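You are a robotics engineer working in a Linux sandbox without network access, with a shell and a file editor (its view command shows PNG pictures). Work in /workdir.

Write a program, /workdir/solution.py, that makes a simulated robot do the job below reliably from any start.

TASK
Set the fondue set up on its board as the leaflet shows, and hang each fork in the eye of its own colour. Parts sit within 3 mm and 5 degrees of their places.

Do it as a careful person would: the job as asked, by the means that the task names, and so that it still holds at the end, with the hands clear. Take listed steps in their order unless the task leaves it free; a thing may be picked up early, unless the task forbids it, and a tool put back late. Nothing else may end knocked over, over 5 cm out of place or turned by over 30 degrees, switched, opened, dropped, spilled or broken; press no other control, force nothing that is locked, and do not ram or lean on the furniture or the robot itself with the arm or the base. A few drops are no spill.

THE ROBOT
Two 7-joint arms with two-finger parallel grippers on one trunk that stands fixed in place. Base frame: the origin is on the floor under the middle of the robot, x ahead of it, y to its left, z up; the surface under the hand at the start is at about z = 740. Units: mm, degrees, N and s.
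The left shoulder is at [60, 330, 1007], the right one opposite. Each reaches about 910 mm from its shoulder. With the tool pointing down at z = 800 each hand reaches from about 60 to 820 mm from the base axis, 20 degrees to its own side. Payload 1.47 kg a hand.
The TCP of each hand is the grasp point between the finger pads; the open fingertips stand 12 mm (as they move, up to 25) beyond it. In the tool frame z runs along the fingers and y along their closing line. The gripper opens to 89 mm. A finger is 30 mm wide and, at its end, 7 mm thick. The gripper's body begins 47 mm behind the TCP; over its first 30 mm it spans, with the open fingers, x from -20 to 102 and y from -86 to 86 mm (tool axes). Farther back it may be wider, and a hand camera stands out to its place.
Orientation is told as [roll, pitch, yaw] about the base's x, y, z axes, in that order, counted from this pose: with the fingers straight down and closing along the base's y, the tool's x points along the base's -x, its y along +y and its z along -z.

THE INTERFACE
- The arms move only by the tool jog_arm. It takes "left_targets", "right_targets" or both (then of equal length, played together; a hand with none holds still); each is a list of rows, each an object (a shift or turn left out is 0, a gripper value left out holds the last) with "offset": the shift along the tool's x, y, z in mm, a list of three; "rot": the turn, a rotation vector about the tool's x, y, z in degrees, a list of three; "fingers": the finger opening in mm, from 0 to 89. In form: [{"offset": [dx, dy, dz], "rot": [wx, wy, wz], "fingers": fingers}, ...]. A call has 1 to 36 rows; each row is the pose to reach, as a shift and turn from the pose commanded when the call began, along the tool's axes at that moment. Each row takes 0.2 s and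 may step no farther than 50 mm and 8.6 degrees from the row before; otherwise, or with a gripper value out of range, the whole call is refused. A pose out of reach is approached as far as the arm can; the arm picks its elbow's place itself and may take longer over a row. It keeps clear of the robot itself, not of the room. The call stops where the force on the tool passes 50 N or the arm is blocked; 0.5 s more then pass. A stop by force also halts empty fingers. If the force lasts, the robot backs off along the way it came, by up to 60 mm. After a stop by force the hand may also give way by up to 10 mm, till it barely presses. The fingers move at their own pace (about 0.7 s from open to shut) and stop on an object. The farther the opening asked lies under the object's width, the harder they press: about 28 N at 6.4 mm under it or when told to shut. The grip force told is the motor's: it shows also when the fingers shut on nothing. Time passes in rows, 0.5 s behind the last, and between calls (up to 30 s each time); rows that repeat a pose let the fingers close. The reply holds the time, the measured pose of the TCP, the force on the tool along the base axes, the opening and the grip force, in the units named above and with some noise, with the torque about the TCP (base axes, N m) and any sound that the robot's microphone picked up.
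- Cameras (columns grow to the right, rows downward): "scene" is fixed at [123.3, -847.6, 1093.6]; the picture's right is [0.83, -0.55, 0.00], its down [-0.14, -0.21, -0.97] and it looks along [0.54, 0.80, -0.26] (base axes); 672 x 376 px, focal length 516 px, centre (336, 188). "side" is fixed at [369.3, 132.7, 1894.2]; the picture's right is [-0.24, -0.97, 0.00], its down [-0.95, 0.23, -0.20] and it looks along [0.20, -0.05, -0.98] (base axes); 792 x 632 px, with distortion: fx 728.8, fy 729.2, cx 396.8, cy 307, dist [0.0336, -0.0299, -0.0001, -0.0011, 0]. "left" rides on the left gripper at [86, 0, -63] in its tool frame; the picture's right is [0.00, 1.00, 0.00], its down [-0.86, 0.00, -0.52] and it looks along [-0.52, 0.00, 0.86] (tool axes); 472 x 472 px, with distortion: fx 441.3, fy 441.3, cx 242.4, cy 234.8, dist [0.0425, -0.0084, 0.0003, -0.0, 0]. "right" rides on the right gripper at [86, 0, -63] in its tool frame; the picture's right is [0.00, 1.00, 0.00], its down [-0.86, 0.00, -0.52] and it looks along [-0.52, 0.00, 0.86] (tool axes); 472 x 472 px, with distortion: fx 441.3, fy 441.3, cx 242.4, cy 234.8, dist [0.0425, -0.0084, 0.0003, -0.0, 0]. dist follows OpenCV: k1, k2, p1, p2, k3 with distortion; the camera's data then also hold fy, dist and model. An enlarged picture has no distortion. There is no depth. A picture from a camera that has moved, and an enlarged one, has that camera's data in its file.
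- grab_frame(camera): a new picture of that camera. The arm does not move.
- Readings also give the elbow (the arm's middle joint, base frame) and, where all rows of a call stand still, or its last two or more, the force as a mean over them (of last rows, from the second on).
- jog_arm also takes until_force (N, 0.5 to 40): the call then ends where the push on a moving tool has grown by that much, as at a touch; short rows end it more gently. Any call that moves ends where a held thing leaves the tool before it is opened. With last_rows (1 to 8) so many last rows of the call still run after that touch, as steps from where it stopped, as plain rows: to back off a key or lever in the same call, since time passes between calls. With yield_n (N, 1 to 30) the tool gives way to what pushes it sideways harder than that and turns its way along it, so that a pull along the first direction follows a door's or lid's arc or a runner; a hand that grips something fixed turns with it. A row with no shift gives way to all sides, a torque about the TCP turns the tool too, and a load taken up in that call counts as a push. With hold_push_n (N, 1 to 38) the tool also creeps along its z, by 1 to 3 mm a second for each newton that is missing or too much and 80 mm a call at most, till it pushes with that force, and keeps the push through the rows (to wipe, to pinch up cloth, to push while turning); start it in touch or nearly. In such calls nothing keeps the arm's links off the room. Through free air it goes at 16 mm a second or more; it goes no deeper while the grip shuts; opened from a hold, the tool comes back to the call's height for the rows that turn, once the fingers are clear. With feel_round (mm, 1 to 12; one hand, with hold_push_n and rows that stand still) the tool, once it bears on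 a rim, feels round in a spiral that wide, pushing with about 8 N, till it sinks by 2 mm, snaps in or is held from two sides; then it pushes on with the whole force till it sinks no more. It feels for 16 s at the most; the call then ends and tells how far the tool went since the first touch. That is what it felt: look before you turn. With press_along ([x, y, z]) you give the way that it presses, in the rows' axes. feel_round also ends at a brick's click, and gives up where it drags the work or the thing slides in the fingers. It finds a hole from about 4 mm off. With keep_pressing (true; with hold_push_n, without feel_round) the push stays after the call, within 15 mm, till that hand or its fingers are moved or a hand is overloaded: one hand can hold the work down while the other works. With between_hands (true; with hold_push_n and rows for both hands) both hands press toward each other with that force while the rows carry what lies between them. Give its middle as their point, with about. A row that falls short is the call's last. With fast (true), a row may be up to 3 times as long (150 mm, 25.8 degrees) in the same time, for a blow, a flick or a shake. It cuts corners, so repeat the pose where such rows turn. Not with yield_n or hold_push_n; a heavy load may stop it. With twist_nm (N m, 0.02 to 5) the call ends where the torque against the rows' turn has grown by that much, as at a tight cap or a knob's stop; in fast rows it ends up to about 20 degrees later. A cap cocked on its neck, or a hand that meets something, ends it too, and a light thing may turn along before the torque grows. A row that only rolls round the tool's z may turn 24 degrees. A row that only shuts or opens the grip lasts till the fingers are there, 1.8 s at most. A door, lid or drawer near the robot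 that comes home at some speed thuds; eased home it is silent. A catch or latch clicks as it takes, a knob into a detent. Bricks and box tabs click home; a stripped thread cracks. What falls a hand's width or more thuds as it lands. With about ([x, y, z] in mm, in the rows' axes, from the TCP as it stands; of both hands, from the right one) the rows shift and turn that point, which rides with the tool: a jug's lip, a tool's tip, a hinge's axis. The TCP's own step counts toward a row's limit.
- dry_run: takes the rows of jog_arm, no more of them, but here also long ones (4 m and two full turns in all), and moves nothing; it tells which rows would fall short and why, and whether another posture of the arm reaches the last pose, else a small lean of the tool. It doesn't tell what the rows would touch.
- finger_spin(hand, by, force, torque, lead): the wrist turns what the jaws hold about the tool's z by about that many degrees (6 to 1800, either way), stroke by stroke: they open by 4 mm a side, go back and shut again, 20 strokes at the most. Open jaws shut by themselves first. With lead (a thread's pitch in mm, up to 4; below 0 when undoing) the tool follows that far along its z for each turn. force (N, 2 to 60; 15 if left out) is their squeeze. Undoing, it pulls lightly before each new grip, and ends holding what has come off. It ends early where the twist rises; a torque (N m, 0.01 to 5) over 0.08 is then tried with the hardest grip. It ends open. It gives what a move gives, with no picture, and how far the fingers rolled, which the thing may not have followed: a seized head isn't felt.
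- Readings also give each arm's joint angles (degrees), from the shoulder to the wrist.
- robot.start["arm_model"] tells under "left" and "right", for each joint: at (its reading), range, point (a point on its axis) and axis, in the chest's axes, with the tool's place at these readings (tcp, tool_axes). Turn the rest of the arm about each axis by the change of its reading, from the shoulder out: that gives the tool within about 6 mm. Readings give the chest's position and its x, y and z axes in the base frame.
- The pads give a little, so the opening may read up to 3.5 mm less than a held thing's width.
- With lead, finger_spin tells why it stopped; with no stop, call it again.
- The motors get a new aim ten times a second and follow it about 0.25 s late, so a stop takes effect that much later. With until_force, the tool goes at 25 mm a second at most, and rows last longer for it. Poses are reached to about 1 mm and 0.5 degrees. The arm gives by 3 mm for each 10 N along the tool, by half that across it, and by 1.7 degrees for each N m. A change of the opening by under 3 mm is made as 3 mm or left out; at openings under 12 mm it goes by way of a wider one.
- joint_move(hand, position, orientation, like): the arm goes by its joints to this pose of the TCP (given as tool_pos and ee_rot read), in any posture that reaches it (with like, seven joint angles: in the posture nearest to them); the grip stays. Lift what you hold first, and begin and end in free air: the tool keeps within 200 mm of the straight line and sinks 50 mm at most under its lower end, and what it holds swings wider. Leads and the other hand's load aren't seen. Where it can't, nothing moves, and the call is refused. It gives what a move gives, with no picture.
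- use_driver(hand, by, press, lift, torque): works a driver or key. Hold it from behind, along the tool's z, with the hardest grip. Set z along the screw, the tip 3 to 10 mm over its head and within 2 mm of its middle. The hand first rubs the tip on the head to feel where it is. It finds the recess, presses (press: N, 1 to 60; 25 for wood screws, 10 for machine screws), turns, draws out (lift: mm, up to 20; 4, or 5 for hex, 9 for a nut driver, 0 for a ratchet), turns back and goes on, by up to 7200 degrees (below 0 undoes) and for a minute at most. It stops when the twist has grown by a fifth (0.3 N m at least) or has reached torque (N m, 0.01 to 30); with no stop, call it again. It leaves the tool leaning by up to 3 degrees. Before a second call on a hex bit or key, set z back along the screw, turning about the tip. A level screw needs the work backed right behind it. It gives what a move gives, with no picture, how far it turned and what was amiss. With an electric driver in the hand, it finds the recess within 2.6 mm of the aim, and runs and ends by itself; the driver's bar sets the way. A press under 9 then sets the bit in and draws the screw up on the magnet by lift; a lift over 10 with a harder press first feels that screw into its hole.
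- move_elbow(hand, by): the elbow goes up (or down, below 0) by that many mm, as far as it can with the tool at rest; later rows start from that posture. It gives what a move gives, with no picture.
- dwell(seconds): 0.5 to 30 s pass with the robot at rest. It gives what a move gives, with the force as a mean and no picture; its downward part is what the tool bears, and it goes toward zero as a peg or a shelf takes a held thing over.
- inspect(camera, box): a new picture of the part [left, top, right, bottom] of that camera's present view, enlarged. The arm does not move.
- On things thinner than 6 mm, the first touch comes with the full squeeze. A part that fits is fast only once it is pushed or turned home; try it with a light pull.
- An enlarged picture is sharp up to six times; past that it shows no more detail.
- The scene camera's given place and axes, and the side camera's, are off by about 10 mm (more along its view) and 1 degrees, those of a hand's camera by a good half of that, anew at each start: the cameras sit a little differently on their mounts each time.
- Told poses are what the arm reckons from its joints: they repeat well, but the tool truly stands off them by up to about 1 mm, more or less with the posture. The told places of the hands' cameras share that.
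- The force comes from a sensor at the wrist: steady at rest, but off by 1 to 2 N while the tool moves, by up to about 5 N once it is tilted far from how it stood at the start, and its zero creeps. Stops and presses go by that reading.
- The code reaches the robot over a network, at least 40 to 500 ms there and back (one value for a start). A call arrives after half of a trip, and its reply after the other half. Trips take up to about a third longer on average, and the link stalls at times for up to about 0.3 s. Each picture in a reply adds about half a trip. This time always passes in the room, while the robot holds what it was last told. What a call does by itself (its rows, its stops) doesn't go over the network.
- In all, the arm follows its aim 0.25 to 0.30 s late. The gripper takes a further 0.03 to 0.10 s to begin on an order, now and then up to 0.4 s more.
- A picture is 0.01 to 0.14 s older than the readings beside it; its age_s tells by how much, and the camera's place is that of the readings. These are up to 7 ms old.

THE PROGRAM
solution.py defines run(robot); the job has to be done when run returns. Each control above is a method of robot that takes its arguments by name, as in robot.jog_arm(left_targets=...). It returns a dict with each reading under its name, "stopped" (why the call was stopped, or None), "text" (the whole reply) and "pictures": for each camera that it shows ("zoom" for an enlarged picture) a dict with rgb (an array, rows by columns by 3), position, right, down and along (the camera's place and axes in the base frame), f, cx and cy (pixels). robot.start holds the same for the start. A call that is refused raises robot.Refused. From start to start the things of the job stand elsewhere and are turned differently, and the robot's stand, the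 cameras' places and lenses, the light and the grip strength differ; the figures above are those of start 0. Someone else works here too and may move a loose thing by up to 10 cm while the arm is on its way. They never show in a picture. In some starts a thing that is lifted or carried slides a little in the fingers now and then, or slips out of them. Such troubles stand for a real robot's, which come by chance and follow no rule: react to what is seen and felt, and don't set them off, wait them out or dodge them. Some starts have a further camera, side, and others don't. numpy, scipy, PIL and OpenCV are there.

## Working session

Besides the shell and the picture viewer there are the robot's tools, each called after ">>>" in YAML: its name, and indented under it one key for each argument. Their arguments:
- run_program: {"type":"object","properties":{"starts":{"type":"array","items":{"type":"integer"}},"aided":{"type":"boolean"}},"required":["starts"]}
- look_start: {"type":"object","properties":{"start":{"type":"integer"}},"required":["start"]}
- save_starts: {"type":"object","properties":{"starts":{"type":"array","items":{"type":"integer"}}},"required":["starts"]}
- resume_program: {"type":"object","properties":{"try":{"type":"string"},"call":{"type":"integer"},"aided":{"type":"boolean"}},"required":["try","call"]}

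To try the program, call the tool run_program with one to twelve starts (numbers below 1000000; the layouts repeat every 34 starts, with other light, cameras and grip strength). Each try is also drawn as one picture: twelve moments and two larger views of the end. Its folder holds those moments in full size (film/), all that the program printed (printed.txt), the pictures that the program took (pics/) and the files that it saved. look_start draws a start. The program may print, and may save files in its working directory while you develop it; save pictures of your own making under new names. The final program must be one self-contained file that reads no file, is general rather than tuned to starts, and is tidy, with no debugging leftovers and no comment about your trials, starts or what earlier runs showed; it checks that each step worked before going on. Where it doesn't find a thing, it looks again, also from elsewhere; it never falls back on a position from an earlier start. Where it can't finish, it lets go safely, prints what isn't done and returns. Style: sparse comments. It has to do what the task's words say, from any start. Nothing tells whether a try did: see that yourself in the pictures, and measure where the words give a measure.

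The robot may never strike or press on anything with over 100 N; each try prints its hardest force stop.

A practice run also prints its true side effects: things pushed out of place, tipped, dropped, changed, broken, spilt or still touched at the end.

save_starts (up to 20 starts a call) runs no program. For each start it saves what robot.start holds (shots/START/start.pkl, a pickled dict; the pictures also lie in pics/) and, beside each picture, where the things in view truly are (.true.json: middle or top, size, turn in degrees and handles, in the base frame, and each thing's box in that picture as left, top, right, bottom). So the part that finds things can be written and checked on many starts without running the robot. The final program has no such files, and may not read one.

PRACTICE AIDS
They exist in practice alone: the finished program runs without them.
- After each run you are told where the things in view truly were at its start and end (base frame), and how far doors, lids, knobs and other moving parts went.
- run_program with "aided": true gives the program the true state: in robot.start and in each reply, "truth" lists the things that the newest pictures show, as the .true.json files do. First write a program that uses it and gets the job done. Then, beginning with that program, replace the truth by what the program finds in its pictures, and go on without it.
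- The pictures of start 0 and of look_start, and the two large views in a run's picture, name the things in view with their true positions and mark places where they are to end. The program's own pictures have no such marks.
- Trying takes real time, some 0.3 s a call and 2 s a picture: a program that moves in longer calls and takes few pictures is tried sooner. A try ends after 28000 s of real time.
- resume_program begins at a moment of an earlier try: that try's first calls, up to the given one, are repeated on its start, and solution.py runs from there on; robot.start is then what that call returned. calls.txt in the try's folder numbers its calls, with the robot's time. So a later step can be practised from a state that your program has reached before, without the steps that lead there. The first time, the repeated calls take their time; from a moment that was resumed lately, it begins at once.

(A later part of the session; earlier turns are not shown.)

>>> run_program:
  starts: [0,6,9,14,20,29]
  aided: true

```text
start 0: the program ran to its end; ended at 751 s after 409 calls; force stops 0; side effects: none; picture: runs/051_start0/film.png
truly, at the start (base frame, mm): fondue board middle [680.0, -10.0, 812.0], turned -87.0 degrees; stove leg middle [733.0, -222.0, 785.0], turned -72.0 degrees; stove leg middle [745.0, -260.0, 785.0], turned -72.0 degrees; stove leg middle [757.0, -298.0, 785.0], turned -72.0 degrees; burner bowl middle [453.0, 136.0, 753.0], turned -83.0 degrees; fuel tin middle [519.0, -90.0, 756.0], turned 99.0 degrees; burner cover middle [447.0, 3.0, 747.0], turned -14.0 degrees; burner snuffer middle [751.0, -472.0, 752.0], turned 34.0 degrees; stove ring middle [484.0, 261.0, 756.0], turned -94.0 degrees; fondue pot middle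 [589.0, 451.0, 775.0], turned -74.0 degrees; splash guard middle [694.0, 250.0, 753.0], turned -104.0 degrees; red fondue fork middle [531.0, -314.0, 761.0], turned -93.0 degrees; yellow fondue fork middle [537.0, -213.0, 761.0], turned -93.0 degrees; green fondue fork middle [528.0, -382.0, 761.0], turned -93.0 degrees; blue fondue fork middle [533.0, -280.0, 761.0], turned -93.0 degrees; white fondue fork middle [535.0, -247.0, 761.0], turned -93.0 degrees
truly, at the end (base frame, mm): fondue board middle [680.0, -10.0, 812.0], turned -87.0 degrees; stove leg middle [738.0, 55.0, 800.0], turned 7.0 degrees; stove leg middle [643.0, 104.0, 800.0], turned 29.0 degrees; stove leg middle [649.0, -4.0, 800.0], turned -82.0 degrees; burner bowl middle [676.0, 51.0, 773.0], turned -141.0 degrees; fuel tin middle [678.0, 51.0, 780.0], turned 117.0 degrees; burner cover middle [677.0, 51.0, 793.0], turned 2.0 degrees; burner snuffer middle [678.0, 51.0, 806.0], turned 66.0 degrees; stove ring middle [484.0, 261.0, 756.0], turned -94.0 degrees; fondue pot middle [589.0, 451.0, 775.0], turned -74.0 degrees; splash guard middle [694.0, 250.0, 753.0], turned -104.0 degrees; red fondue fork middle [531.0, -314.0, 761.0], turned -93.0 degrees; yellow fondue fork middle [537.0, -213.0, 761.0], turned -93.0 degrees; green fondue fork middle [528.0, -382.0, 761.0], turned -93.0 degrees; blue fondue fork middle [533.0, -280.0, 761.0], turned -93.0 degrees; white fondue fork middle [535.0, -247.0, 761.0], turned -93.0 degrees
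[60]   slat [479.2 261.7] -94
[130] DROP snuffer [604. -22. 816.] rel [-93. -76.]
[131]   SETBACK look snuffer in transfer: forced drop 
[155]   found snuffer loose rel [ 68.  -75.2 -34. ] lean 0.0 yaw 87.2 err[-0.2 -0.7  0. ] 
[189] DROP leg 1 [ 675. -200.  825.] rel [ 89. -14.]
[190]   SETBACK look leg_1 in transfer: forced drop 
[207]   found leg 1 loose rel [271.8 -99.9 -14.5] lean 70.9 yaw 21.1 err[ 14.8 -34.4   7.5] 
[225]   set down leg 1 [ 520. -450.  746.] lean 90
[237]   found leg 1 loose rel [ 486.5 -242.8  -14. ] lean 90.0 yaw 87.3 err[39.5 -0.7  8. ] 
[272] DROP leg 2 [ 668. -230.  805.] rel [118. -22.]
[273]   SETBACK look leg_2 in transfer: forced drop 
[288]   found leg 2 loose rel [337.8   9.8 -14. ] lean 90.0 yaw -162.4 err[-13.9  37.1   6. ] 
[304]   set down leg 2 [ 520. -450.  746.] lean 90
[316]   found leg 2 loose rel [ 543.1 -149.6  -14. ] lean 90.0 yaw 88.0 err[39.8  0.4  7. ] 
[351] DROP leg 3 [ 565. -184.  795.] rel [  68. -123.]
[352]   SETBACK look leg_3 in transfer: forced drop 
[384]   found leg 3 loose rel [173.7 -93.5 -20. ] lean 0.0 yaw 88.1 err[-0.7 -0.2 -0. ] 
[408]   slat [478.2 261.7] 86
[408]   put back True [479.2 261.7] -94
Not done: stove ring, pot, splash guard, green fork, yellow fork, blue fork, red fork, white fork, purple fork
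rss 495 time 751

start 6: the program ran to its end; ended at 2861 s after 1453 calls; force stops 0; side effects: fo leg1 on the floor; picture: runs/051_start6/film.png
truly, at the start (base frame, mm): fondue board middle [677.0, 96.0, 812.0], turned -91.0 degrees; stove leg middle [742.0, -132.0, 785.0], turned -113.0 degrees; stove leg middle [726.0, -169.0, 785.0], turned -113.0 degrees; stove leg middle [710.0, -205.0, 785.0], turned -113.0 degrees; burner bowl middle [523.0, 19.0, 753.0], turned 76.0 degrees; fuel tin middle [507.0, 105.0, 756.0], turned -151.0 degrees; burner cover middle [410.0, -15.0, 747.0], turned 71.0 degrees; burner snuffer middle [776.0, -358.0, 752.0], turned -4.0 degrees; stove ring middle [484.0, 340.0, 756.0], turned -87.0 degrees; fondue pot middle [494.0, 562.0, 775.0], turned 171.0 degrees; splash guard middle [722.0, 380.0, 753.0], turned -86.0 degrees; red fondue fork middle [549.0, -231.0, 761.0], turned -85.0 degrees; yellow fondue fork middle [540.0, -130.0, 761.0], turned -85.0 degrees; green fondue fork middle [554.0, -299.0, 761.0], turned -85.0 degrees; blue fondue fork middle [546.0, -197.0, 761.0], turned -85.0 degrees; white fondue fork middle [543.0, -163.0, 761.0], turned -85.0 degrees
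truly, at the end (base frame, mm): fondue board middle [677.0, 96.0, 812.0], turned -91.0 degrees; stove leg middle [211.0, 306.0, 6.0], turned -131.0 degrees; stove leg middle [646.0, 105.0, 800.0], turned -127.0 degrees; stove leg middle [649.0, 212.0, 800.0], turned -60.0 degrees; burner bowl middle [679.0, 159.0, 773.0], turned 35.0 degrees; fuel tin middle [679.0, 159.0, 780.0], turned -139.0 degrees; burner cover middle [679.0, 158.0, 793.0], turned 101.0 degrees; burner snuffer middle [679.0, 159.0, 806.0], turned 90.0 degrees; stove ring middle [484.0, 340.0, 756.0], turned -87.0 degrees; fondue pot middle [494.0, 562.0, 775.0], turned 171.0 degrees; splash guard middle [722.0, 380.0, 753.0], turned -86.0 degrees; red fondue fork middle [549.0, -231.0, 761.0], turned -85.0 degrees; yellow fondue fork middle [540.0, -130.0, 761.0], turned -85.0 degrees; green fondue fork middle [554.0, -299.0, 761.0], turned -85.0 degrees; blue fondue fork middle [546.0, -197.0, 761.0], turned -85.0 degrees; white fondue fork middle [543.0, -163.0, 761.0], turned -85.0 degrees
[59]   slat [478.1 342.2] -87
[138] DROP snuffer [ 727. -311.  794.] rel [307.  57.]
[139]   SETBACK look snuffer in transfer: forced drop 
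[153]   found snuffer loose rel [423.1 109.9 -34. ] lean 129.0 yaw 95.3 err[ 9.4  0.4 36. ] 
[169]   set down snuffer [ 550.  -390.   769.9] lean 129
[182]   found snuffer loose rel [ 551.1 -116.9  -34. ] lean 129.0 yaw 90.2 err[ 9.  -0.8 36. ] 
[199]   set down snuffer [ 550.  -390.   752.2] lean 40
[213]   found snuffer loose rel [ 551.3 -123.9  -54. ] lean 0.0 yaw 91.2 err[-0.  -0.8 -0. ] 
[258] DROP leg 1 [643. 121. 835.] rel [-123.  -35.]
[259]   SETBACK look leg_1 in transfer: forced drop 
[543]   found leg 1 loose rel [228.6 122.8   4.9] lean 80.3 yaw 3.9 err[133.4  95.3  19.9] 
[543]   RESCUE None
[543]   SETBACK find leg_1 in transfer: no hand can take it to its place 
[791]   found leg 1 loose rel [219.1 -51.4 -14. ] lean 90.0 yaw -89.1 err[-40.6 108.5   1. ] 
[791]   RESCUE None
[791]   SETBACK find leg_1 in transfer: no hand can take it to its place 
[1090]   SETBACK find leg_1 in find: it is not to be seen 0.06/1.00 0.24/1.00 0.10/1.00 0.28/1.00 0.10/1.00 0.28/1.00
[1344]   SETBACK find leg_1 in find: it is not to be seen 0.23/1.00 0.08/1.00 0.29/1.00 0.06/1.00 0.29/1.00 0.06/1.00
[1345] FAILED leg 1 it is not to be seen
[1357] DROP leg 2 [540.  19. 788.] rel [ -19. -137.]
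[1358]   SETBACK look leg_2 in transfer: forced drop 
[1381]   found leg 2 loose rel [ 196.8 -104.1  -20. ] lean 0.0 yaw 96.6 err[ 0.4 -0.5 -0. ] 
[1413] DROP leg 3 [ 646. -122.  804.] rel [119. -27.]
[1414]   SETBACK look leg_3 in transfer: forced drop 
[1427]   found leg 3 loose rel [226.3   4.5 -20. ] lean 0.0 yaw 93.0 err[ 0.  -0.5 -0. ] 
[1452]   slat [478.1 340.2] -86
[1452]   put back True [478.1 342.2] -87
Not done: leg 1, stove ring, pot, splash guard, green fork, yellow fork, blue fork, red fork, white fork, purple fork
rss 497 time 2861

start 9: the program ran to its end; ended at 957 s after 501 calls; force stops 0; side effects: none; picture: runs/051_start9/film.png
truly, at the start (base frame, mm): fondue board middle [646.0, -11.0, 812.0], turned -92.0 degrees; stove leg middle [738.0, -238.0, 785.0], turned -92.0 degrees; stove leg middle [736.0, -278.0, 785.0], turned -92.0 degrees; stove leg middle [735.0, -318.0, 785.0], turned -92.0 degrees; burner bowl middle [497.0, 100.0, 753.0], turned 159.0 degrees; fuel tin middle [512.0, -105.0, 756.0], turned -98.0 degrees; burner cover middle [427.0, -103.0, 747.0], turned 157.0 degrees; burner snuffer middle [607.0, -467.0, 752.0], turned 34.0 degrees; stove ring middle [510.0, 244.0, 756.0], turned -79.0 degrees; fondue pot middle [706.0, 444.0, 775.0], turned 101.0 degrees; splash guard middle [733.0, 261.0, 753.0], turned -83.0 degrees; red fondue fork middle [499.0, -324.0, 761.0], turned -80.0 degrees; yellow fondue fork middle [481.0, -223.0, 761.0], turned -80.0 degrees; green fondue fork middle [511.0, -391.0, 761.0], turned -80.0 degrees; blue fondue fork middle [493.0, -290.0, 761.0], turned -80.0 degrees; white fondue fork middle [487.0, -257.0, 761.0], turned -80.0 degrees
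truly, at the end (base frame, mm): fondue board middle [646.0, -11.0, 812.0], turned -92.0 degrees; stove leg middle [615.0, -1.0, 800.0], turned 79.0 degrees; stove leg middle [619.0, 106.0, 800.0], turned 95.0 degrees; stove leg middle [710.0, 49.0, 800.0], turned -41.0 degrees; burner bowl middle [648.0, 51.0, 773.0], turned 161.0 degrees; fuel tin middle [648.0, 50.0, 780.0], turned -80.0 degrees; burner cover middle [649.0, 51.0, 793.0], turned -179.0 degrees; burner snuffer middle [649.0, 51.0, 806.0], turned -59.0 degrees; stove ring middle [510.0, 244.0, 756.0], turned -79.0 degrees; fondue pot middle [706.0, 444.0, 775.0], turned 101.0 degrees; splash guard middle [733.0, 261.0, 753.0], turned -83.0 degrees; red fondue fork middle [499.0, -324.0, 761.0], turned -80.0 degrees; yellow fondue fork middle [481.0, -223.0, 761.0], turned -80.0 degrees; green fondue fork middle [511.0, -391.0, 761.0], turned -80.0 degrees; blue fondue fork middle [493.0, -290.0, 761.0], turned -80.0 degrees; white fondue fork middle [487.0, -257.0, 761.0], turned -80.0 degrees
[59]   slat [504.5 242.5] -79
[128] DROP snuffer [ 592. -221.  823.] rel [111. -46.]
[129]   SETBACK look snuffer in transfer: forced drop 
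[144]   found snuffer loose rel [265.9  -6.2 -34. ] lean 129.0 yaw 82.1 err[ 8.7 -2.  32. ] 
[161]   set down snuffer [ 610.  -450.   769.9] lean 129
[174]   found snuffer loose rel [502.5 -18.5 -34. ] lean 129.0 yaw 88.8 err[ 8.4 -1.  33. ] 
[191]   set down snuffer [ 610.  -450.   752.2] lean 40
[204]   found snuffer loose rel [497.6 -18.8 -54. ] lean 0.0 yaw 92.2 err[ 0.2 -0.1  0. ] 
[238] DROP leg 1 [ 673. -289.  795.] rel [177.  38.]
[239]   SETBACK look leg_1 in transfer: forced drop 
[252]   found leg 1 loose rel [338.9 -23.3 -20. ] lean 0.0 yaw 91.7 err[-0.3  0.3  0. ] 
[257]   SETBACK look leg_1 in confirm: it is not as it was 0.79/0.47
[269]   found leg 1 loose rel [339.  -23.4 -20. ] lean 0.0 yaw 92.7 err[-0.3  0.2 -0. ] 
[274]   SETBACK look leg_1 in confirm: it is not as it was 0.77/0.48
[286]   found leg 1 loose rel [339.  -23.3 -20. ] lean 0.0 yaw 96.5 err[-0.3  0.2 -0. ] 
[300]   set down leg 1 [ 640. -300.  740.] lean 0
[311]   found leg 1 loose rel [350.6 -56.3 -20. ] lean 0.0 yaw 90.8 err[-0.7 -0.1  0. ] 
[353] DROP leg 2 [568.  27. 805.] rel [-136.  -79.]
[354]   SETBACK look leg_2 in transfer: forced drop 
[385]   found leg 2 loose rel [ 76.9 -60.2 -14. ] lean 90.0 yaw 140.9 err[26.  28.8  8. ] 
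[422] DROP leg 3 [ 673. -225.  818.] rel [112.  35.]
[423]   SETBACK look leg_3 in transfer: forced drop 
[440]   found leg 3 loose rel [220.4  59.5 -14. ] lean 90.0 yaw 91.1 err[38.  -0.5  7. ] 
[460]   set down leg 3 [520. 360. 746.] lean 90
[473]   found leg 3 loose rel [-357.8 -108.1  -14. ] lean 90.0 yaw 92.4 err[39.5 -0.3  7. ] 
[500]   slat [502.5 242.2] -81
[500]   put back True [504.5 242.5] -79
Not done: stove ring, pot, splash guard, green fork, yellow fork, blue fork, red fork, white fork, purple fork
rss 499 time 957

start 14: the program ran to its end; ended at 667 s after 412 calls; force stops 0; side effects: none; picture: runs/051_start14/film.png
truly, at the start (base frame, mm): fondue board middle [635.0, 48.0, 812.0], turned -92.0 degrees; stove leg middle [702.0, -168.0, 785.0], turned -94.0 degrees; stove leg middle [700.0, -208.0, 785.0], turned -94.0 degrees; stove leg middle [697.0, -248.0, 785.0], turned -94.0 degrees; burner bowl middle [448.0, 98.0, 753.0], turned 0.0 degrees; fuel tin middle [452.0, -85.0, 756.0], turned 172.0 degrees; burner cover middle [435.0, -5.0, 747.0], turned 106.0 degrees; burner snuffer middle [830.0, -361.0, 752.0], turned -180.0 degrees; stove ring middle [446.0, 313.0, 756.0], turned -84.0 degrees; fondue pot middle [754.0, 519.0, 775.0], turned 75.0 degrees; splash guard middle [649.0, 297.0, 753.0], turned -92.0 degrees; red fondue fork middle [511.0, -264.0, 761.0], turned -66.0 degrees; yellow fondue fork middle [470.0, -171.0, 761.0], turned -66.0 degrees; green fondue fork middle [539.0, -326.0, 761.0], turned -66.0 degrees; blue fondue fork middle [497.0, -233.0, 761.0], turned -66.0 degrees; white fondue fork middle [484.0, -202.0, 761.0], turned -66.0 degrees
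truly, at the end (base frame, mm): fondue board middle [635.0, 48.0, 812.0], turned -92.0 degrees; stove leg middle [608.0, 165.0, 800.0], turned 89.0 degrees; stove leg middle [699.0, 108.0, 800.0], turned -64.0 degrees; stove leg middle [605.0, 57.0, 800.0], turned -78.0 degrees; burner bowl middle [637.0, 109.0, 773.0], turned 10.0 degrees; fuel tin middle [638.0, 110.0, 780.0], turned -162.0 degrees; burner cover middle [638.0, 110.0, 793.0], turned 167.0 degrees; burner snuffer middle [638.0, 110.0, 806.0], turned 17.0 degrees; stove ring middle [446.0, 313.0, 756.0], turned -84.0 degrees; fondue pot middle [754.0, 519.0, 775.0], turned 75.0 degrees; splash guard middle [649.0, 297.0, 753.0], turned -92.0 degrees; red fondue fork middle [511.0, -264.0, 761.0], turned -66.0 degrees; yellow fondue fork middle [470.0, -171.0, 761.0], turned -66.0 degrees; green fondue fork middle [539.0, -326.0, 761.0], turned -66.0 degrees; blue fondue fork middle [497.0, -233.0, 761.0], turned -66.0 degrees; white fondue fork middle [484.0, -202.0, 761.0], turned -66.0 degrees
[59]   slat [438.  314.3] -83
[69]    [stopped] left the tool moved [23.  3. 46.] gap 13.5
[70]   SETBACK look burner_bowl in transfer: slip 
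[85]   found burner bowl loose rel [  22.2 -190.   -20. ] lean 0.0 yaw 92.6 err[ 2.4 -1.   0. ] 
[134]   SETBACK look burner_cover in pick: the fingers closed to 0 mm 
[148]   found burner cover loose rel [ 123.  -260.2  -46. ] lean 0.0 yaw 92.6 err[ 0.6 -1.5 -0. ] 
[184] DROP snuffer [ 534. -110.  860.] rel [ 62. -95.]
[185]   SETBACK look snuffer in transfer: forced drop 
[215]   found snuffer loose rel [ 272.2 -197.9  -54. ] lean 0.0 yaw 92.6 err[-0.  -1.5  0. ] 
[246]    [stopped] left the tool moved [-25.  10.  53.] gap 0.0
[247]   SETBACK look leg_1 in transfer: slip 
[264]   found leg 1 loose rel [317.9  14.8 -15. ] lean 0.0 yaw 92.3 err[ 2.3 -2.8  0. ] 
[300] DROP leg 2 [535.  71. 793.] rel [-119. -102.]
[301]   SETBACK look leg_2 in transfer: forced drop 
[327]   found leg 2 loose rel [103.1 -76.7 -14. ] lean 90.0 yaw 136.2 err[30.4 27.9  7. ] 
[365] DROP leg 3 [ 635. -207.  795.] rel [155.  10.]
[366]   SETBACK look leg_3 in transfer: forced drop 
[385]   found leg 3 loose rel [262.8  39.9 -20. ] lean 0.0 yaw 92.6 err[ 0.6 -0.2  0. ] 
[411]   slat [438.3 312.3] -85
[411]   put back True [438.  314.3] -83
Not done: stove ring, pot, splash guard, green fork, yellow fork, blue fork, red fork, white fork, purple fork
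rss 505 time 667

start 20: the program ran to its end; ended at 997 s after 570 calls; force stops 0; side effects: none; picture: runs/051_start20/film.png
truly, at the start (base frame, mm): fondue board middle [630.0, 43.0, 812.0], turned -87.0 degrees; stove leg middle [701.0, -176.0, 785.0], turned -74.0 degrees; stove leg middle [712.0, -214.0, 785.0], turned -74.0 degrees; stove leg middle [724.0, -253.0, 785.0], turned -74.0 degrees; burner bowl middle [398.0, 140.0, 753.0], turned 45.0 degrees; fuel tin middle [490.0, 55.0, 756.0], turned 77.0 degrees; burner cover middle [477.0, -101.0, 747.0], turned 50.0 degrees; burner snuffer middle [862.0, -252.0, 752.0], turned 56.0 degrees; stove ring middle [440.0, 310.0, 756.0], turned -63.0 degrees; fondue pot middle [749.0, 517.0, 775.0], turned 111.0 degrees; splash guard middle [635.0, 316.0, 753.0], turned -97.0 degrees; red fondue fork middle [554.0, -324.0, 761.0], turned -87.0 degrees; yellow fondue fork middle [550.0, -222.0, 761.0], turned -87.0 degrees; green fondue fork middle [558.0, -392.0, 761.0], turned -87.0 degrees; blue fondue fork middle [553.0, -290.0, 761.0], turned -87.0 degrees; white fondue fork middle [551.0, -256.0, 761.0], turned -87.0 degrees
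truly, at the end (base frame, mm): fondue board middle [630.0, 43.0, 812.0], turned -87.0 degrees; stove leg middle [593.0, 157.0, 800.0], turned -34.0 degrees; stove leg middle [689.0, 108.0, 800.0], turned -25.0 degrees; stove leg middle [599.0, 50.0, 800.0], turned -63.0 degrees; burner bowl middle [627.0, 105.0, 773.0], turned 53.0 degrees; fuel tin middle [627.0, 105.0, 780.0], turned 87.0 degrees; burner cover middle [627.0, 105.0, 793.0], turned 15.0 degrees; burner snuffer middle [628.0, 104.0, 806.0], turned -147.0 degrees; stove ring middle [440.0, 310.0, 756.0], turned -63.0 degrees; fondue pot middle [749.0, 517.0, 775.0], turned 111.0 degrees; splash guard middle [635.0, 316.0, 753.0], turned -97.0 degrees; red fondue fork middle [554.0, -324.0, 761.0], turned -87.0 degrees; yellow fondue fork middle [550.0, -222.0, 761.0], turned -87.0 degrees; green fondue fork middle [558.0, -392.0, 761.0], turned -87.0 degrees; blue fondue fork middle [553.0, -290.0, 761.0], turned -87.0 degrees; white fondue fork middle [551.0, -256.0, 761.0], turned -87.0 degrees
[59]   slat [433.1 305.9] -65
[130] DROP snuffer [607.  16. 915.] rel [-75. -25.]
[131]   SETBACK look snuffer in transfer: forced drop 
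[239]   found snuffer loose rel [ 65.   49.4 -14. ] lean 129.0 yaw 104.6 err[ 9.2  2.9 36. ] 
[255]   set down snuffer [550.  420.  769.9] lean 129
[267]   found snuffer loose rel [-319.2  -62.6  -34. ] lean 129.0 yaw 85.9 err[ 9.9 -0.3 36. ] 
[284]   set down snuffer [550.  420.  752.2] lean 40
[297]   found snuffer loose rel [-319.3  -67.8  -54. ] lean 0.0 yaw 87.4 err[0.8 0.5 0. ] 
[308]   SETBACK look snuffer in pick: the fingers closed to 0 mm 
[322]   found snuffer loose rel [-246.1  -80.2  -54. ] lean 0.0 yaw 87.4 err[ 0.6 -0.1  0. ] 
[356] DROP leg 1 [487. -93. 785.] rel [  29. -150.]
[357]   SETBACK look leg_1 in transfer: forced drop 
[382]   found leg 1 loose rel [ 191.8 -212.   -14. ] lean 90.0 yaw -168.9 err[-9.3 38.3  7. ] 
[399]   set down leg 1 [ 520. -150.  746.] lean 90
[412]   found leg 1 loose rel [ 252. -181.  -14.] lean 90.0 yaw 86.7 err[40.4 -0.5  6. ] 
[457] DROP leg 2 [500. -45. 785.] rel [ -18. -135.]
[458]   SETBACK look leg_2 in transfer: forced drop 
[484]   found leg 2 loose rel [ 199.3 -103.4  -20. ] lean 0.0 yaw 86.2 err[ 0.2 -0.9  0. ] 
[518] DROP leg 3 [567.  14. 815.] rel [-75. -65.]
[519]   SETBACK look leg_3 in transfer: forced drop 
[545]   found leg 3 loose rel [ 34.1 -32.3  -0. ] lean 0.0 yaw 87.3 err[0.6 0.1 0. ] 
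[569]   slat [434.9 306.8] -63
[569]   put back True [433.1 305.9] -65
Not done: stove ring, pot, splash guard, green fork, yellow fork, blue fork, red fork, white fork, purple fork
rss 492 time 997

start 29: the program ran to its end; ended at 3702 s after 2301 calls; force stops 0; side effects: none; picture: runs/051_start29/film.png
truly, at the start (base frame, mm): fondue board middle [610.0, 100.0, 812.0], turned -90.0 degrees; stove leg middle [660.0, -161.0, 785.0], turned -80.0 degrees; stove leg middle [667.0, -201.0, 785.0], turned -80.0 degrees; stove leg middle [674.0, -240.0, 785.0], turned -80.0 degrees; burner bowl middle [476.0, 89.0, 753.0], turned 89.0 degrees; fuel tin middle [395.0, 78.0, 756.0], turned -154.0 degrees; burner cover middle [415.0, -23.0, 747.0], turned 97.0 degrees; burner snuffer middle [635.0, -372.0, 752.0], turned 175.0 degrees; stove ring middle [427.0, 260.0, 756.0], turned -92.0 degrees; fondue pot middle [582.0, 526.0, 775.0], turned -70.0 degrees; splash guard middle [630.0, 340.0, 753.0], turned -90.0 degrees; red fondue fork middle [478.0, -238.0, 761.0], turned -89.0 degrees; yellow fondue fork middle [477.0, -136.0, 761.0], turned -89.0 degrees; green fondue fork middle [478.0, -306.0, 761.0], turned -89.0 degrees; blue fondue fork middle [477.0, -204.0, 761.0], turned -89.0 degrees; white fondue fork middle [477.0, -170.0, 761.0], turned -89.0 degrees
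truly, at the end (base frame, mm): fondue board middle [610.0, 100.0, 812.0], turned -90.0 degrees; stove leg middle [193.0, 72.0, 52.0], turned -149.0 degrees; stove leg middle [579.0, 215.0, 800.0], turned -34.0 degrees; stove leg middle [579.0, 108.0, 800.0], turned -83.0 degrees; burner bowl middle [610.0, 161.0, 773.0], turned 103.0 degrees; fuel tin middle [610.0, 162.0, 780.0], turned -135.0 degrees; burner cover middle [611.0, 162.0, 793.0], turned 60.0 degrees; burner snuffer middle [611.0, 163.0, 806.0], turned 79.0 degrees; stove ring middle [427.0, 260.0, 756.0], turned -92.0 degrees; fondue pot middle [582.0, 526.0, 775.0], turned -70.0 degrees; splash guard middle [630.0, 340.0, 753.0], turned -90.0 degrees; red fondue fork middle [478.0, -238.0, 761.0], turned -89.0 degrees; yellow fondue fork middle [477.0, -136.0, 761.0], turned -89.0 degrees; green fondue fork middle [478.0, -306.0, 761.0], turned -89.0 degrees; blue fondue fork middle [477.0, -204.0, 761.0], turned -89.0 degrees; white fondue fork middle [477.0, -170.0, 761.0], turned -89.0 degrees
ra gets there 
[431]   found snuffer loose rel [ 225.8 -123.4  -34. ] lean 129.0 yaw -103.7 err[-11.5  -1.6  32. ] 
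[437]   SETBACK look snuffer in confirm: it is not as it was 0.40/0.77
[581]   SETBACK examine snuffer in examine: no camera gets there 
[698]   found snuffer loose rel [ 223.8 -122.1  -34. ] lean 129.0 yaw -105.6 err[-10.3   0.4  32. ] 
[707]   SETBACK look snuffer in pick: the fingers closed to 15 mm 
[735]   found snuffer loose rel [ 211.9 -104.2  -34. ] lean 129.0 yaw 167.5 err[ 1.7  9.3 36. ] 
[754]   set down snuffer [ 520.  -390.   752.2] lean 40
[766]   found snuffer loose rel [556.3 -90.1 -54. ] lean 0.0 yaw 90.0 err[-0.4 -0.1  0. ] 
[804] DROP leg 1 [537. 100. 822.] rel [-100.  -73.]
[805]   SETBACK look leg_1 in transfer: forced drop 
[1050]   found leg 1 loose rel [155.9 -13.2 140.3] lean 106.0 yaw -10.2 err[ -8.3 207.2 155.3] 
[1057]   SETBACK look leg_1 in confirm: it is not as it was 0.05/0.75
[1076]   found leg 1 loose rel [133.5  27.  -14. ] lean 90.0 yaw 179.6 err[ 31.9 229.6   1. ] 
[1076]   RESCUE None
[1076]   SETBACK find leg_1 in transfer: no hand can take it to its place 
[1358]   SETBACK find leg_1 in find: it is not to be seen 0.94/0.99 0.26/0.78 0.15/1.00 0.03/1.00 0.15/1.00 0.03/1.00
[1600]   found leg 1 loose rel [-147.7 -225.3  -16.5] lean 50.3 yaw 103.7 err[253.8 237.9 698.5] 
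[1609]   SETBACK look leg_1 in confirm: it is not as it was 0.14/0.83
[1894]   SETBACK find leg_1 in find: it is not to be seen 
[2177]   SETBACK find leg_1 in find: it is not to be seen 0.95/0.99 0.11/0.85 0.15/1.00 0.01/1.00 0.15/1.00 0.01/1.00
[2178] FAILED leg 1 it is not to be seen
[2190] DROP leg 2 [ 575. -142.  795.] rel [142. -35.]
[2191]   SETBACK look leg_2 in transfer: forced drop 
[2205]   found leg 2 loose rel [356.9  -4.  -20. ] lean 0.0 yaw 88.9 err[-0.2 -0.1  0. ] 
[2238] DROP leg 3 [ 647. -195.  795.] rel [195.  37.]
[2239]   SETBACK look leg_3 in transfer: forced drop 
[2254]   found leg 3 loose rel [304.1  66.8   5.1] lean 0.0 yaw 87.6 err[-0.5  0.4  0.1] 
[2279]   slat [542.4 190.3] -90
[2282]   slat [544.4 192.3] -90
[2285]   slat [542.4 190.3] -90
[2288]   slat [544.4 190.3] -90
[2291]   slat [542.4 188.3] -90
[2294]   slat [544.4 194.3] -90
[2297]   slat [542.4 186.3] -90
[2300]   slat [544.4 194.3] -90
[2300]   put back False [423.4 262.3] -92
The ring's slat could not be put back.
Not done: leg 1, stove ring, pot, splash guard, green fork, yellow fork, blue fork, red fork, white fork, purple fork
rss 495 time 3702
```

```bash
cd /workdir; grep -v "sound\|confirm 0\|sight\|lower" runs/051_start29/out.txt | sed -n 18,75p | cut -c1-170; cat dev/span.py
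```

```text
[149 250s]   verify burner cover True 0.81/1.00 0.90/1.00 0.91/1.00 [0.1 0.8 0. ] err[-0.2  0.  -0. ]
[149 250s] snuffer right tilt 24 margin 30
[159 267s]   picked gap 16.1 force 28.2
[162 274s] DROP snuffer [ 513. -114.  795.] rel [115. -97.]
[163 276s]   SETBACK look snuffer in transfer: forced drop 
[185 307s]   examine snuffer 2 [ 691. -247.  753.] None 
[197 325s]   examine snuffer 6 [709.  -3. 773.] None 
[208 341s]   examine snuffer 1 [ 681. -222.  773.] None 
[215 351s]   examine snuffer 1 [ 505. -256.  771.] None 
[225 372s]   examine snuffer 1 [430. 314. 773.] None 
[236 393s]   examine snuffer 1 [745. 300. 773.] None 
[251 418s]   examine snuffer 5 [660. -68. 753.] None 
[267 449s]   examine snuffer 6 [615. -61. 773.] None 
[280 471s]   examine snuffer 1 [322.  87. 753.] None 
[287 485s]   examine snuffer 1 [563. 124. 805.] None 
[299 506s]   examine snuffer 2 [698. 529. 753.] None 
[311 525s]   examine snuffer 2 [745. 338. 773.] None 
[311 525s]   SETBACK examine snuffer in examine: no camera gets there 
[324 550s]   examine snuffer 4 [634.  52. 773.] None 
[333 564s]   examine snuffer 1 [676.  29. 773.] None 
[350 591s]   examine snuffer 2 [ 655. -263.  773.] None 
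[363 610s]   examine snuffer 3 [654.  90. 773.] None 
[373 625s]   examine snuffer 3 [693.  62. 773.] e0.54 p0.71 lean 120 err[204.3 125.9  64.1] 
[386 647s]   examine snuffer 3 [495. -63. 753.] e0.56 p0.87 lean 129 err[-11.5  -1.6  32. ] 
[403 673s]   examine snuffer 1 [ 313. -449.  753.] None 
[414 691s]   examine snuffer 1 [ 716. -658.  753.] None 
[425 714s]   examine snuffer 1 [ 769. -742.  773.] None 
[431 726s]   found snuffer loose rel [ 225.8 -123.4  -34. ] lean 129.0 yaw -103.7 err[-11.5  -1.6  32. ] 
[431 726s] snuffer right tilt 21 margin 30
[437 747s]   SETBACK look snuffer in confirm: it is not as it was 0.40/0.77
[452 774s]   examine snuffer 3 [ 316. -101.  753.] None 
[467 798s]   examine snuffer 4 [675.  56. 773.] None 
[476 809s]   examine snuffer 1 [721. -18. 773.] None 
[494 841s]   examine snuffer 1 [743. 304. 773.] None 
[506 860s]   examine snuffer 1 [661. -13. 773.] None 
[519 882s]   examine snuffer 5 [660. -67. 753.] None 
[535 914s]   examine snuffer 6 [622. -68. 753.] None 
[549 938s]   examine snuffer 1 [320.  86. 753.] None 
[560 955s]   examine snuffer 1 [321. 563. 773.] None 
[569 970s]   examine snuffer 2 [699. 523. 753.] None 
[581 988s]   examine snuffer 2 [744. 338. 773.] None 
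[581 988s]   SETBACK examine snuffer in examine: no camera gets there 
[594 1012s]   examine snuffer 4 [634.  52. 773.] None 
[609 1036s]   examine snuffer 1 [ 687. -256.  753.] None 
[621 1054s]   examine snuffer 3 [ 655. -263.  773.] None 
[634 1071s]   examine snuffer 3 [658.  86. 773.] None 
[646 1091s]   examine snuffer 3 [495. -62. 753.] e0.63 p0.88 lean 129 err[-10.3   0.4  32. ] 
[661 1113s]   examine snuffer 1 [ 696. -667.  753.] None 
[672 1131s]   examine snuffer 1 [ 312. -450.  753.] None 
[684 1154s]   examine snuffer 1 [ 771. -748.  773.] None 
[694 1173s]   examine snuffer 1 [ 640. -152.  773.] None 
[698 1179s]   found snuffer loose rel [ 223.8 -122.1  -34. ] lean 129.0 yaw -105.6 err[-10.3   0.4  32. ] 
[698 1179s] snuffer right tilt 31 margin 26
[707 1207s]   SETBACK look snuffer in pick: the fingers closed to 15 mm 
[735 1243s]   examine snuffer 3 [504. -58. 753.] e1.17 p0.77 lean 129 err[ 1.7  9.3 36. ] 
[735 1243s]   found snuffer loose rel [ 211.9 -104.2  -34. ] lean 129.0 yaw 167.5 err[ 1.7  9.3 36. ] 
[735 1243s] snuffer right tilt 49 margin 5
[747 1271s]   picked gap 37.2 force 28.1
# pictures of a run between two times -> dev/m.png
import sys,glob
from PIL import Image, ImageDraw
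r,t0,t1=sys.argv[1],float(sys.argv[2]),float(sys.argv[3])
S=int(sys.argv[4]) if len(sys.argv)>4 else 230
L=[l.split() for l in open(r+'/calls.txt')]
P=[p for p in sorted(glob.glob(r+'/pics/*.png'),key=lambda p:int(p.split('/')[-1].split('_')[0])) if not p.split('/')[-1].startswith('000')]
G=[i for i,l in enumerate(L) if l[3] in('grab_frame','inspect')]
G=G[-len(P):]
sel=[(P[j],L[g][0]+': '+L[g][1]+' s') for j,g in enumerate(G) if t0<=float(L[g][1])<=t1]
C=1400//S
M=Image.new('RGB',(C*S,S*((len(sel)+C-1)//C)))
for i,(p,t) in enumerate(sel):
    im=Image.open(p).convert('RGB').resize((S,S),Image.LANCZOS); ImageDraw.Draw(im).text((4,4),t+' '+p.split('/')[-1],fill='yellow'); M.paste(im,(S*(i%C),S*(i//C)))
M.save('/workdir/dev/m.png'); print(len(sel))
```

```bash
cd /workdir && grep -n "examine\|DROP\|found" runs/051_start20/out.txt | head -20 | cut -c1-170;  grep -n "examine\|DROP\|found" runs/051_start6/out.txt | sed -n 8,40p | cut -c1-170
```

```text
1:[26 34s] board found [637.6 -61.4 740. ] -87.0 err[ 2.4 -4.5  0. ] 0.75/1.00 0.73/1.00 0.17/0.44
35:[130 233s] DROP snuffer [607.  16. 915.] rel [-75. -25.]
37:[141 248s]   examine snuffer 1 [628. 105. 805.] None 
38:[157 273s]   examine snuffer 1 [ 625. -118.  753.] None 
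39:[174 301s]   examine snuffer 1 [ 711. -267.  753.] None 
40:[190 327s]   examine snuffer 4 [ 717. -159.  773.] None 
41:[202 348s]   examine snuffer 3 [443. 296. 773.] None 
42:[214 369s]   examine snuffer 1 [855. 559. 753.] None 
43:[228 395s]   examine snuffer 4 [686. -90. 773.] None 
44:[239 413s]   examine snuffer 1 [676.  41. 773.] e0.97 p0.77 lean 129 err[ 9.2  2.9 36. ] 
45:[239 413s]   found snuffer loose rel [ 65.   49.4 -14. ] lean 129.0 yaw 104.6 err[ 9.2  2.9 36. ] 
51:[267 488s]   examine snuffer 3 [542. 421. 753.] e0.84 p0.81 lean 129 err[ 9.9 -0.3 36. ] 
52:[267 488s]   found snuffer loose rel [-319.2  -62.6  -34. ] lean 129.0 yaw 85.9 err[ 9.9 -0.3 36. ] 
58:[297 555s]   examine snuffer 7 [545. 420. 753.] e0.79 p0.96 lean 0 err[0.8 0.5 0. ] 
59:[297 555s]   found snuffer loose rel [-319.3  -67.8  -54. ] lean 0.0 yaw 87.4 err[0.8 0.5 0. ] 
64:[322 596s]   examine snuffer 6 [538. 351. 753.] e0.80 p0.85 lean 0 err[ 0.6 -0.1  0. ] 
65:[322 596s]   found snuffer loose rel [-246.1  -80.2  -54. ] lean 0.0 yaw 87.4 err[ 0.6 -0.1  0. ] 
78:[356 653s] DROP leg 1 [487. -93. 785.] rel [  29. -150.]
80:[382 687s]   examine leg 1 4 [ 495. -128.  746.] e0.62 p0.97 lean 90 err[-9.3 38.3  7. ] 
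81:[382 687s]   found leg 1 loose rel [ 191.8 -212.   -14. ] lean 90.0 yaw -168.9 err[-9.3 38.3  7. ] 
46:[182 392s]   found snuffer loose rel [ 551.1 -116.9  -34. ] lean 129.0 yaw 90.2 err[ 9.  -0.8 36. ] 
52:[213 469s]   examine snuffer 8 [ 551. -386.  753.] e0.82 p0.99 lean 0 err[-0.  -0.8 -0. ] 
53:[213 469s]   found snuffer loose rel [ 551.3 -123.9  -54. ] lean 0.0 yaw 91.2 err[-0.  -0.8 -0. ] 
62:[242 528s]   examine snuffer 1 [679. 159. 805.] e0.80 p0.99 lean 0 err[ 0.5 -0.3  0. ] 
63:[242 528s]   found snuffer sits rel [-1.1  1.5  0. ] lean 0.0 yaw 143.2 err[2.  0.8 0. ] 
69:[258 563s] DROP leg 1 [643. 121. 835.] rel [-123.  -35.]
71:[270 584s]   examine leg 1 1 [741. 157. 795.] None 
72:[286 614s]   examine leg 1 1 [692. -47. 766.] None 
73:[315 652s]   examine leg 1 1 [861. -39. 766.] e0.40 p0.87 lean 80 err[133.4  95.3  19.9] 
74:[323 664s]   examine leg 1 1 [770.  25. 746.] None 
75:[333 683s]   examine leg 1 1 [ 738. -127.  780.] None 
76:[345 707s]   examine leg 1 1 [522. 314. 766.] None 
77:[357 730s]   examine leg 1 2 [763.  89. 766.] None 
78:[369 754s]   examine leg 1 2 [447. 402. 795.] None 
79:[377 773s]   examine leg 1 2 [683. 261. 766.] None 
80:[394 807s]   examine leg 1 1 [472. 287. 766.] None 
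81:[403 824s]   examine leg 1 1 [ 497. -118.  746.] None 
82:[419 855s]   examine leg 1 2 [529. 630. 746.] None 
83:[428 874s]   examine leg 1 1 [515. 389. 766.] None 
84:[446 909s]   examine leg 1 1 [728.  -6. 766.] None 
85:[457 932s]   examine leg 1 1 [ 722. -219.  766.] None 
86:[468 954s]   examine leg 1 1 [ 693. -653.  746.] None 
87:[477 971s]   examine leg 1 1 [ 504. -216.  766.] None 
88:[489 993s]   examine leg 1 2 [ 752. -190.  746.] None 
89:[500 1015s]   examine leg 1 3 [761. 114. 766.] None 
90:[520 1056s]   examine leg 1 1 [ 808. -684.  746.] None 
91:[532 1081s]   examine leg 1 1 [ 589. -149.  746.] None 
92:[539 1093s]   examine leg 1 1 [720. -69. 766.] None 
93:[543 1101s]   found leg 1 loose rel [228.6 122.8   4.9] lean 80.3 yaw 3.9 err[133.4  95.3  19.9] 
96:[560 1132s]   examine leg 1 2 [847.  56. 766.] None 
97:[571 1152s]   examine leg 1 1 [378.   5. 746.] None 
98:[583 1175s]   examine leg 1 3 [768.  88. 766.] None 
99:[594 1198s]   examine leg 1 1 [ 709. -215.  775.] None 
```

```bash
cd /workdir && python dev/span.py runs/051_start29 274 300 340 && cp dev/m.png dev/m1.png && python dev/span.py runs/051_start29 1179 1245 280
```

```text
2
6
```

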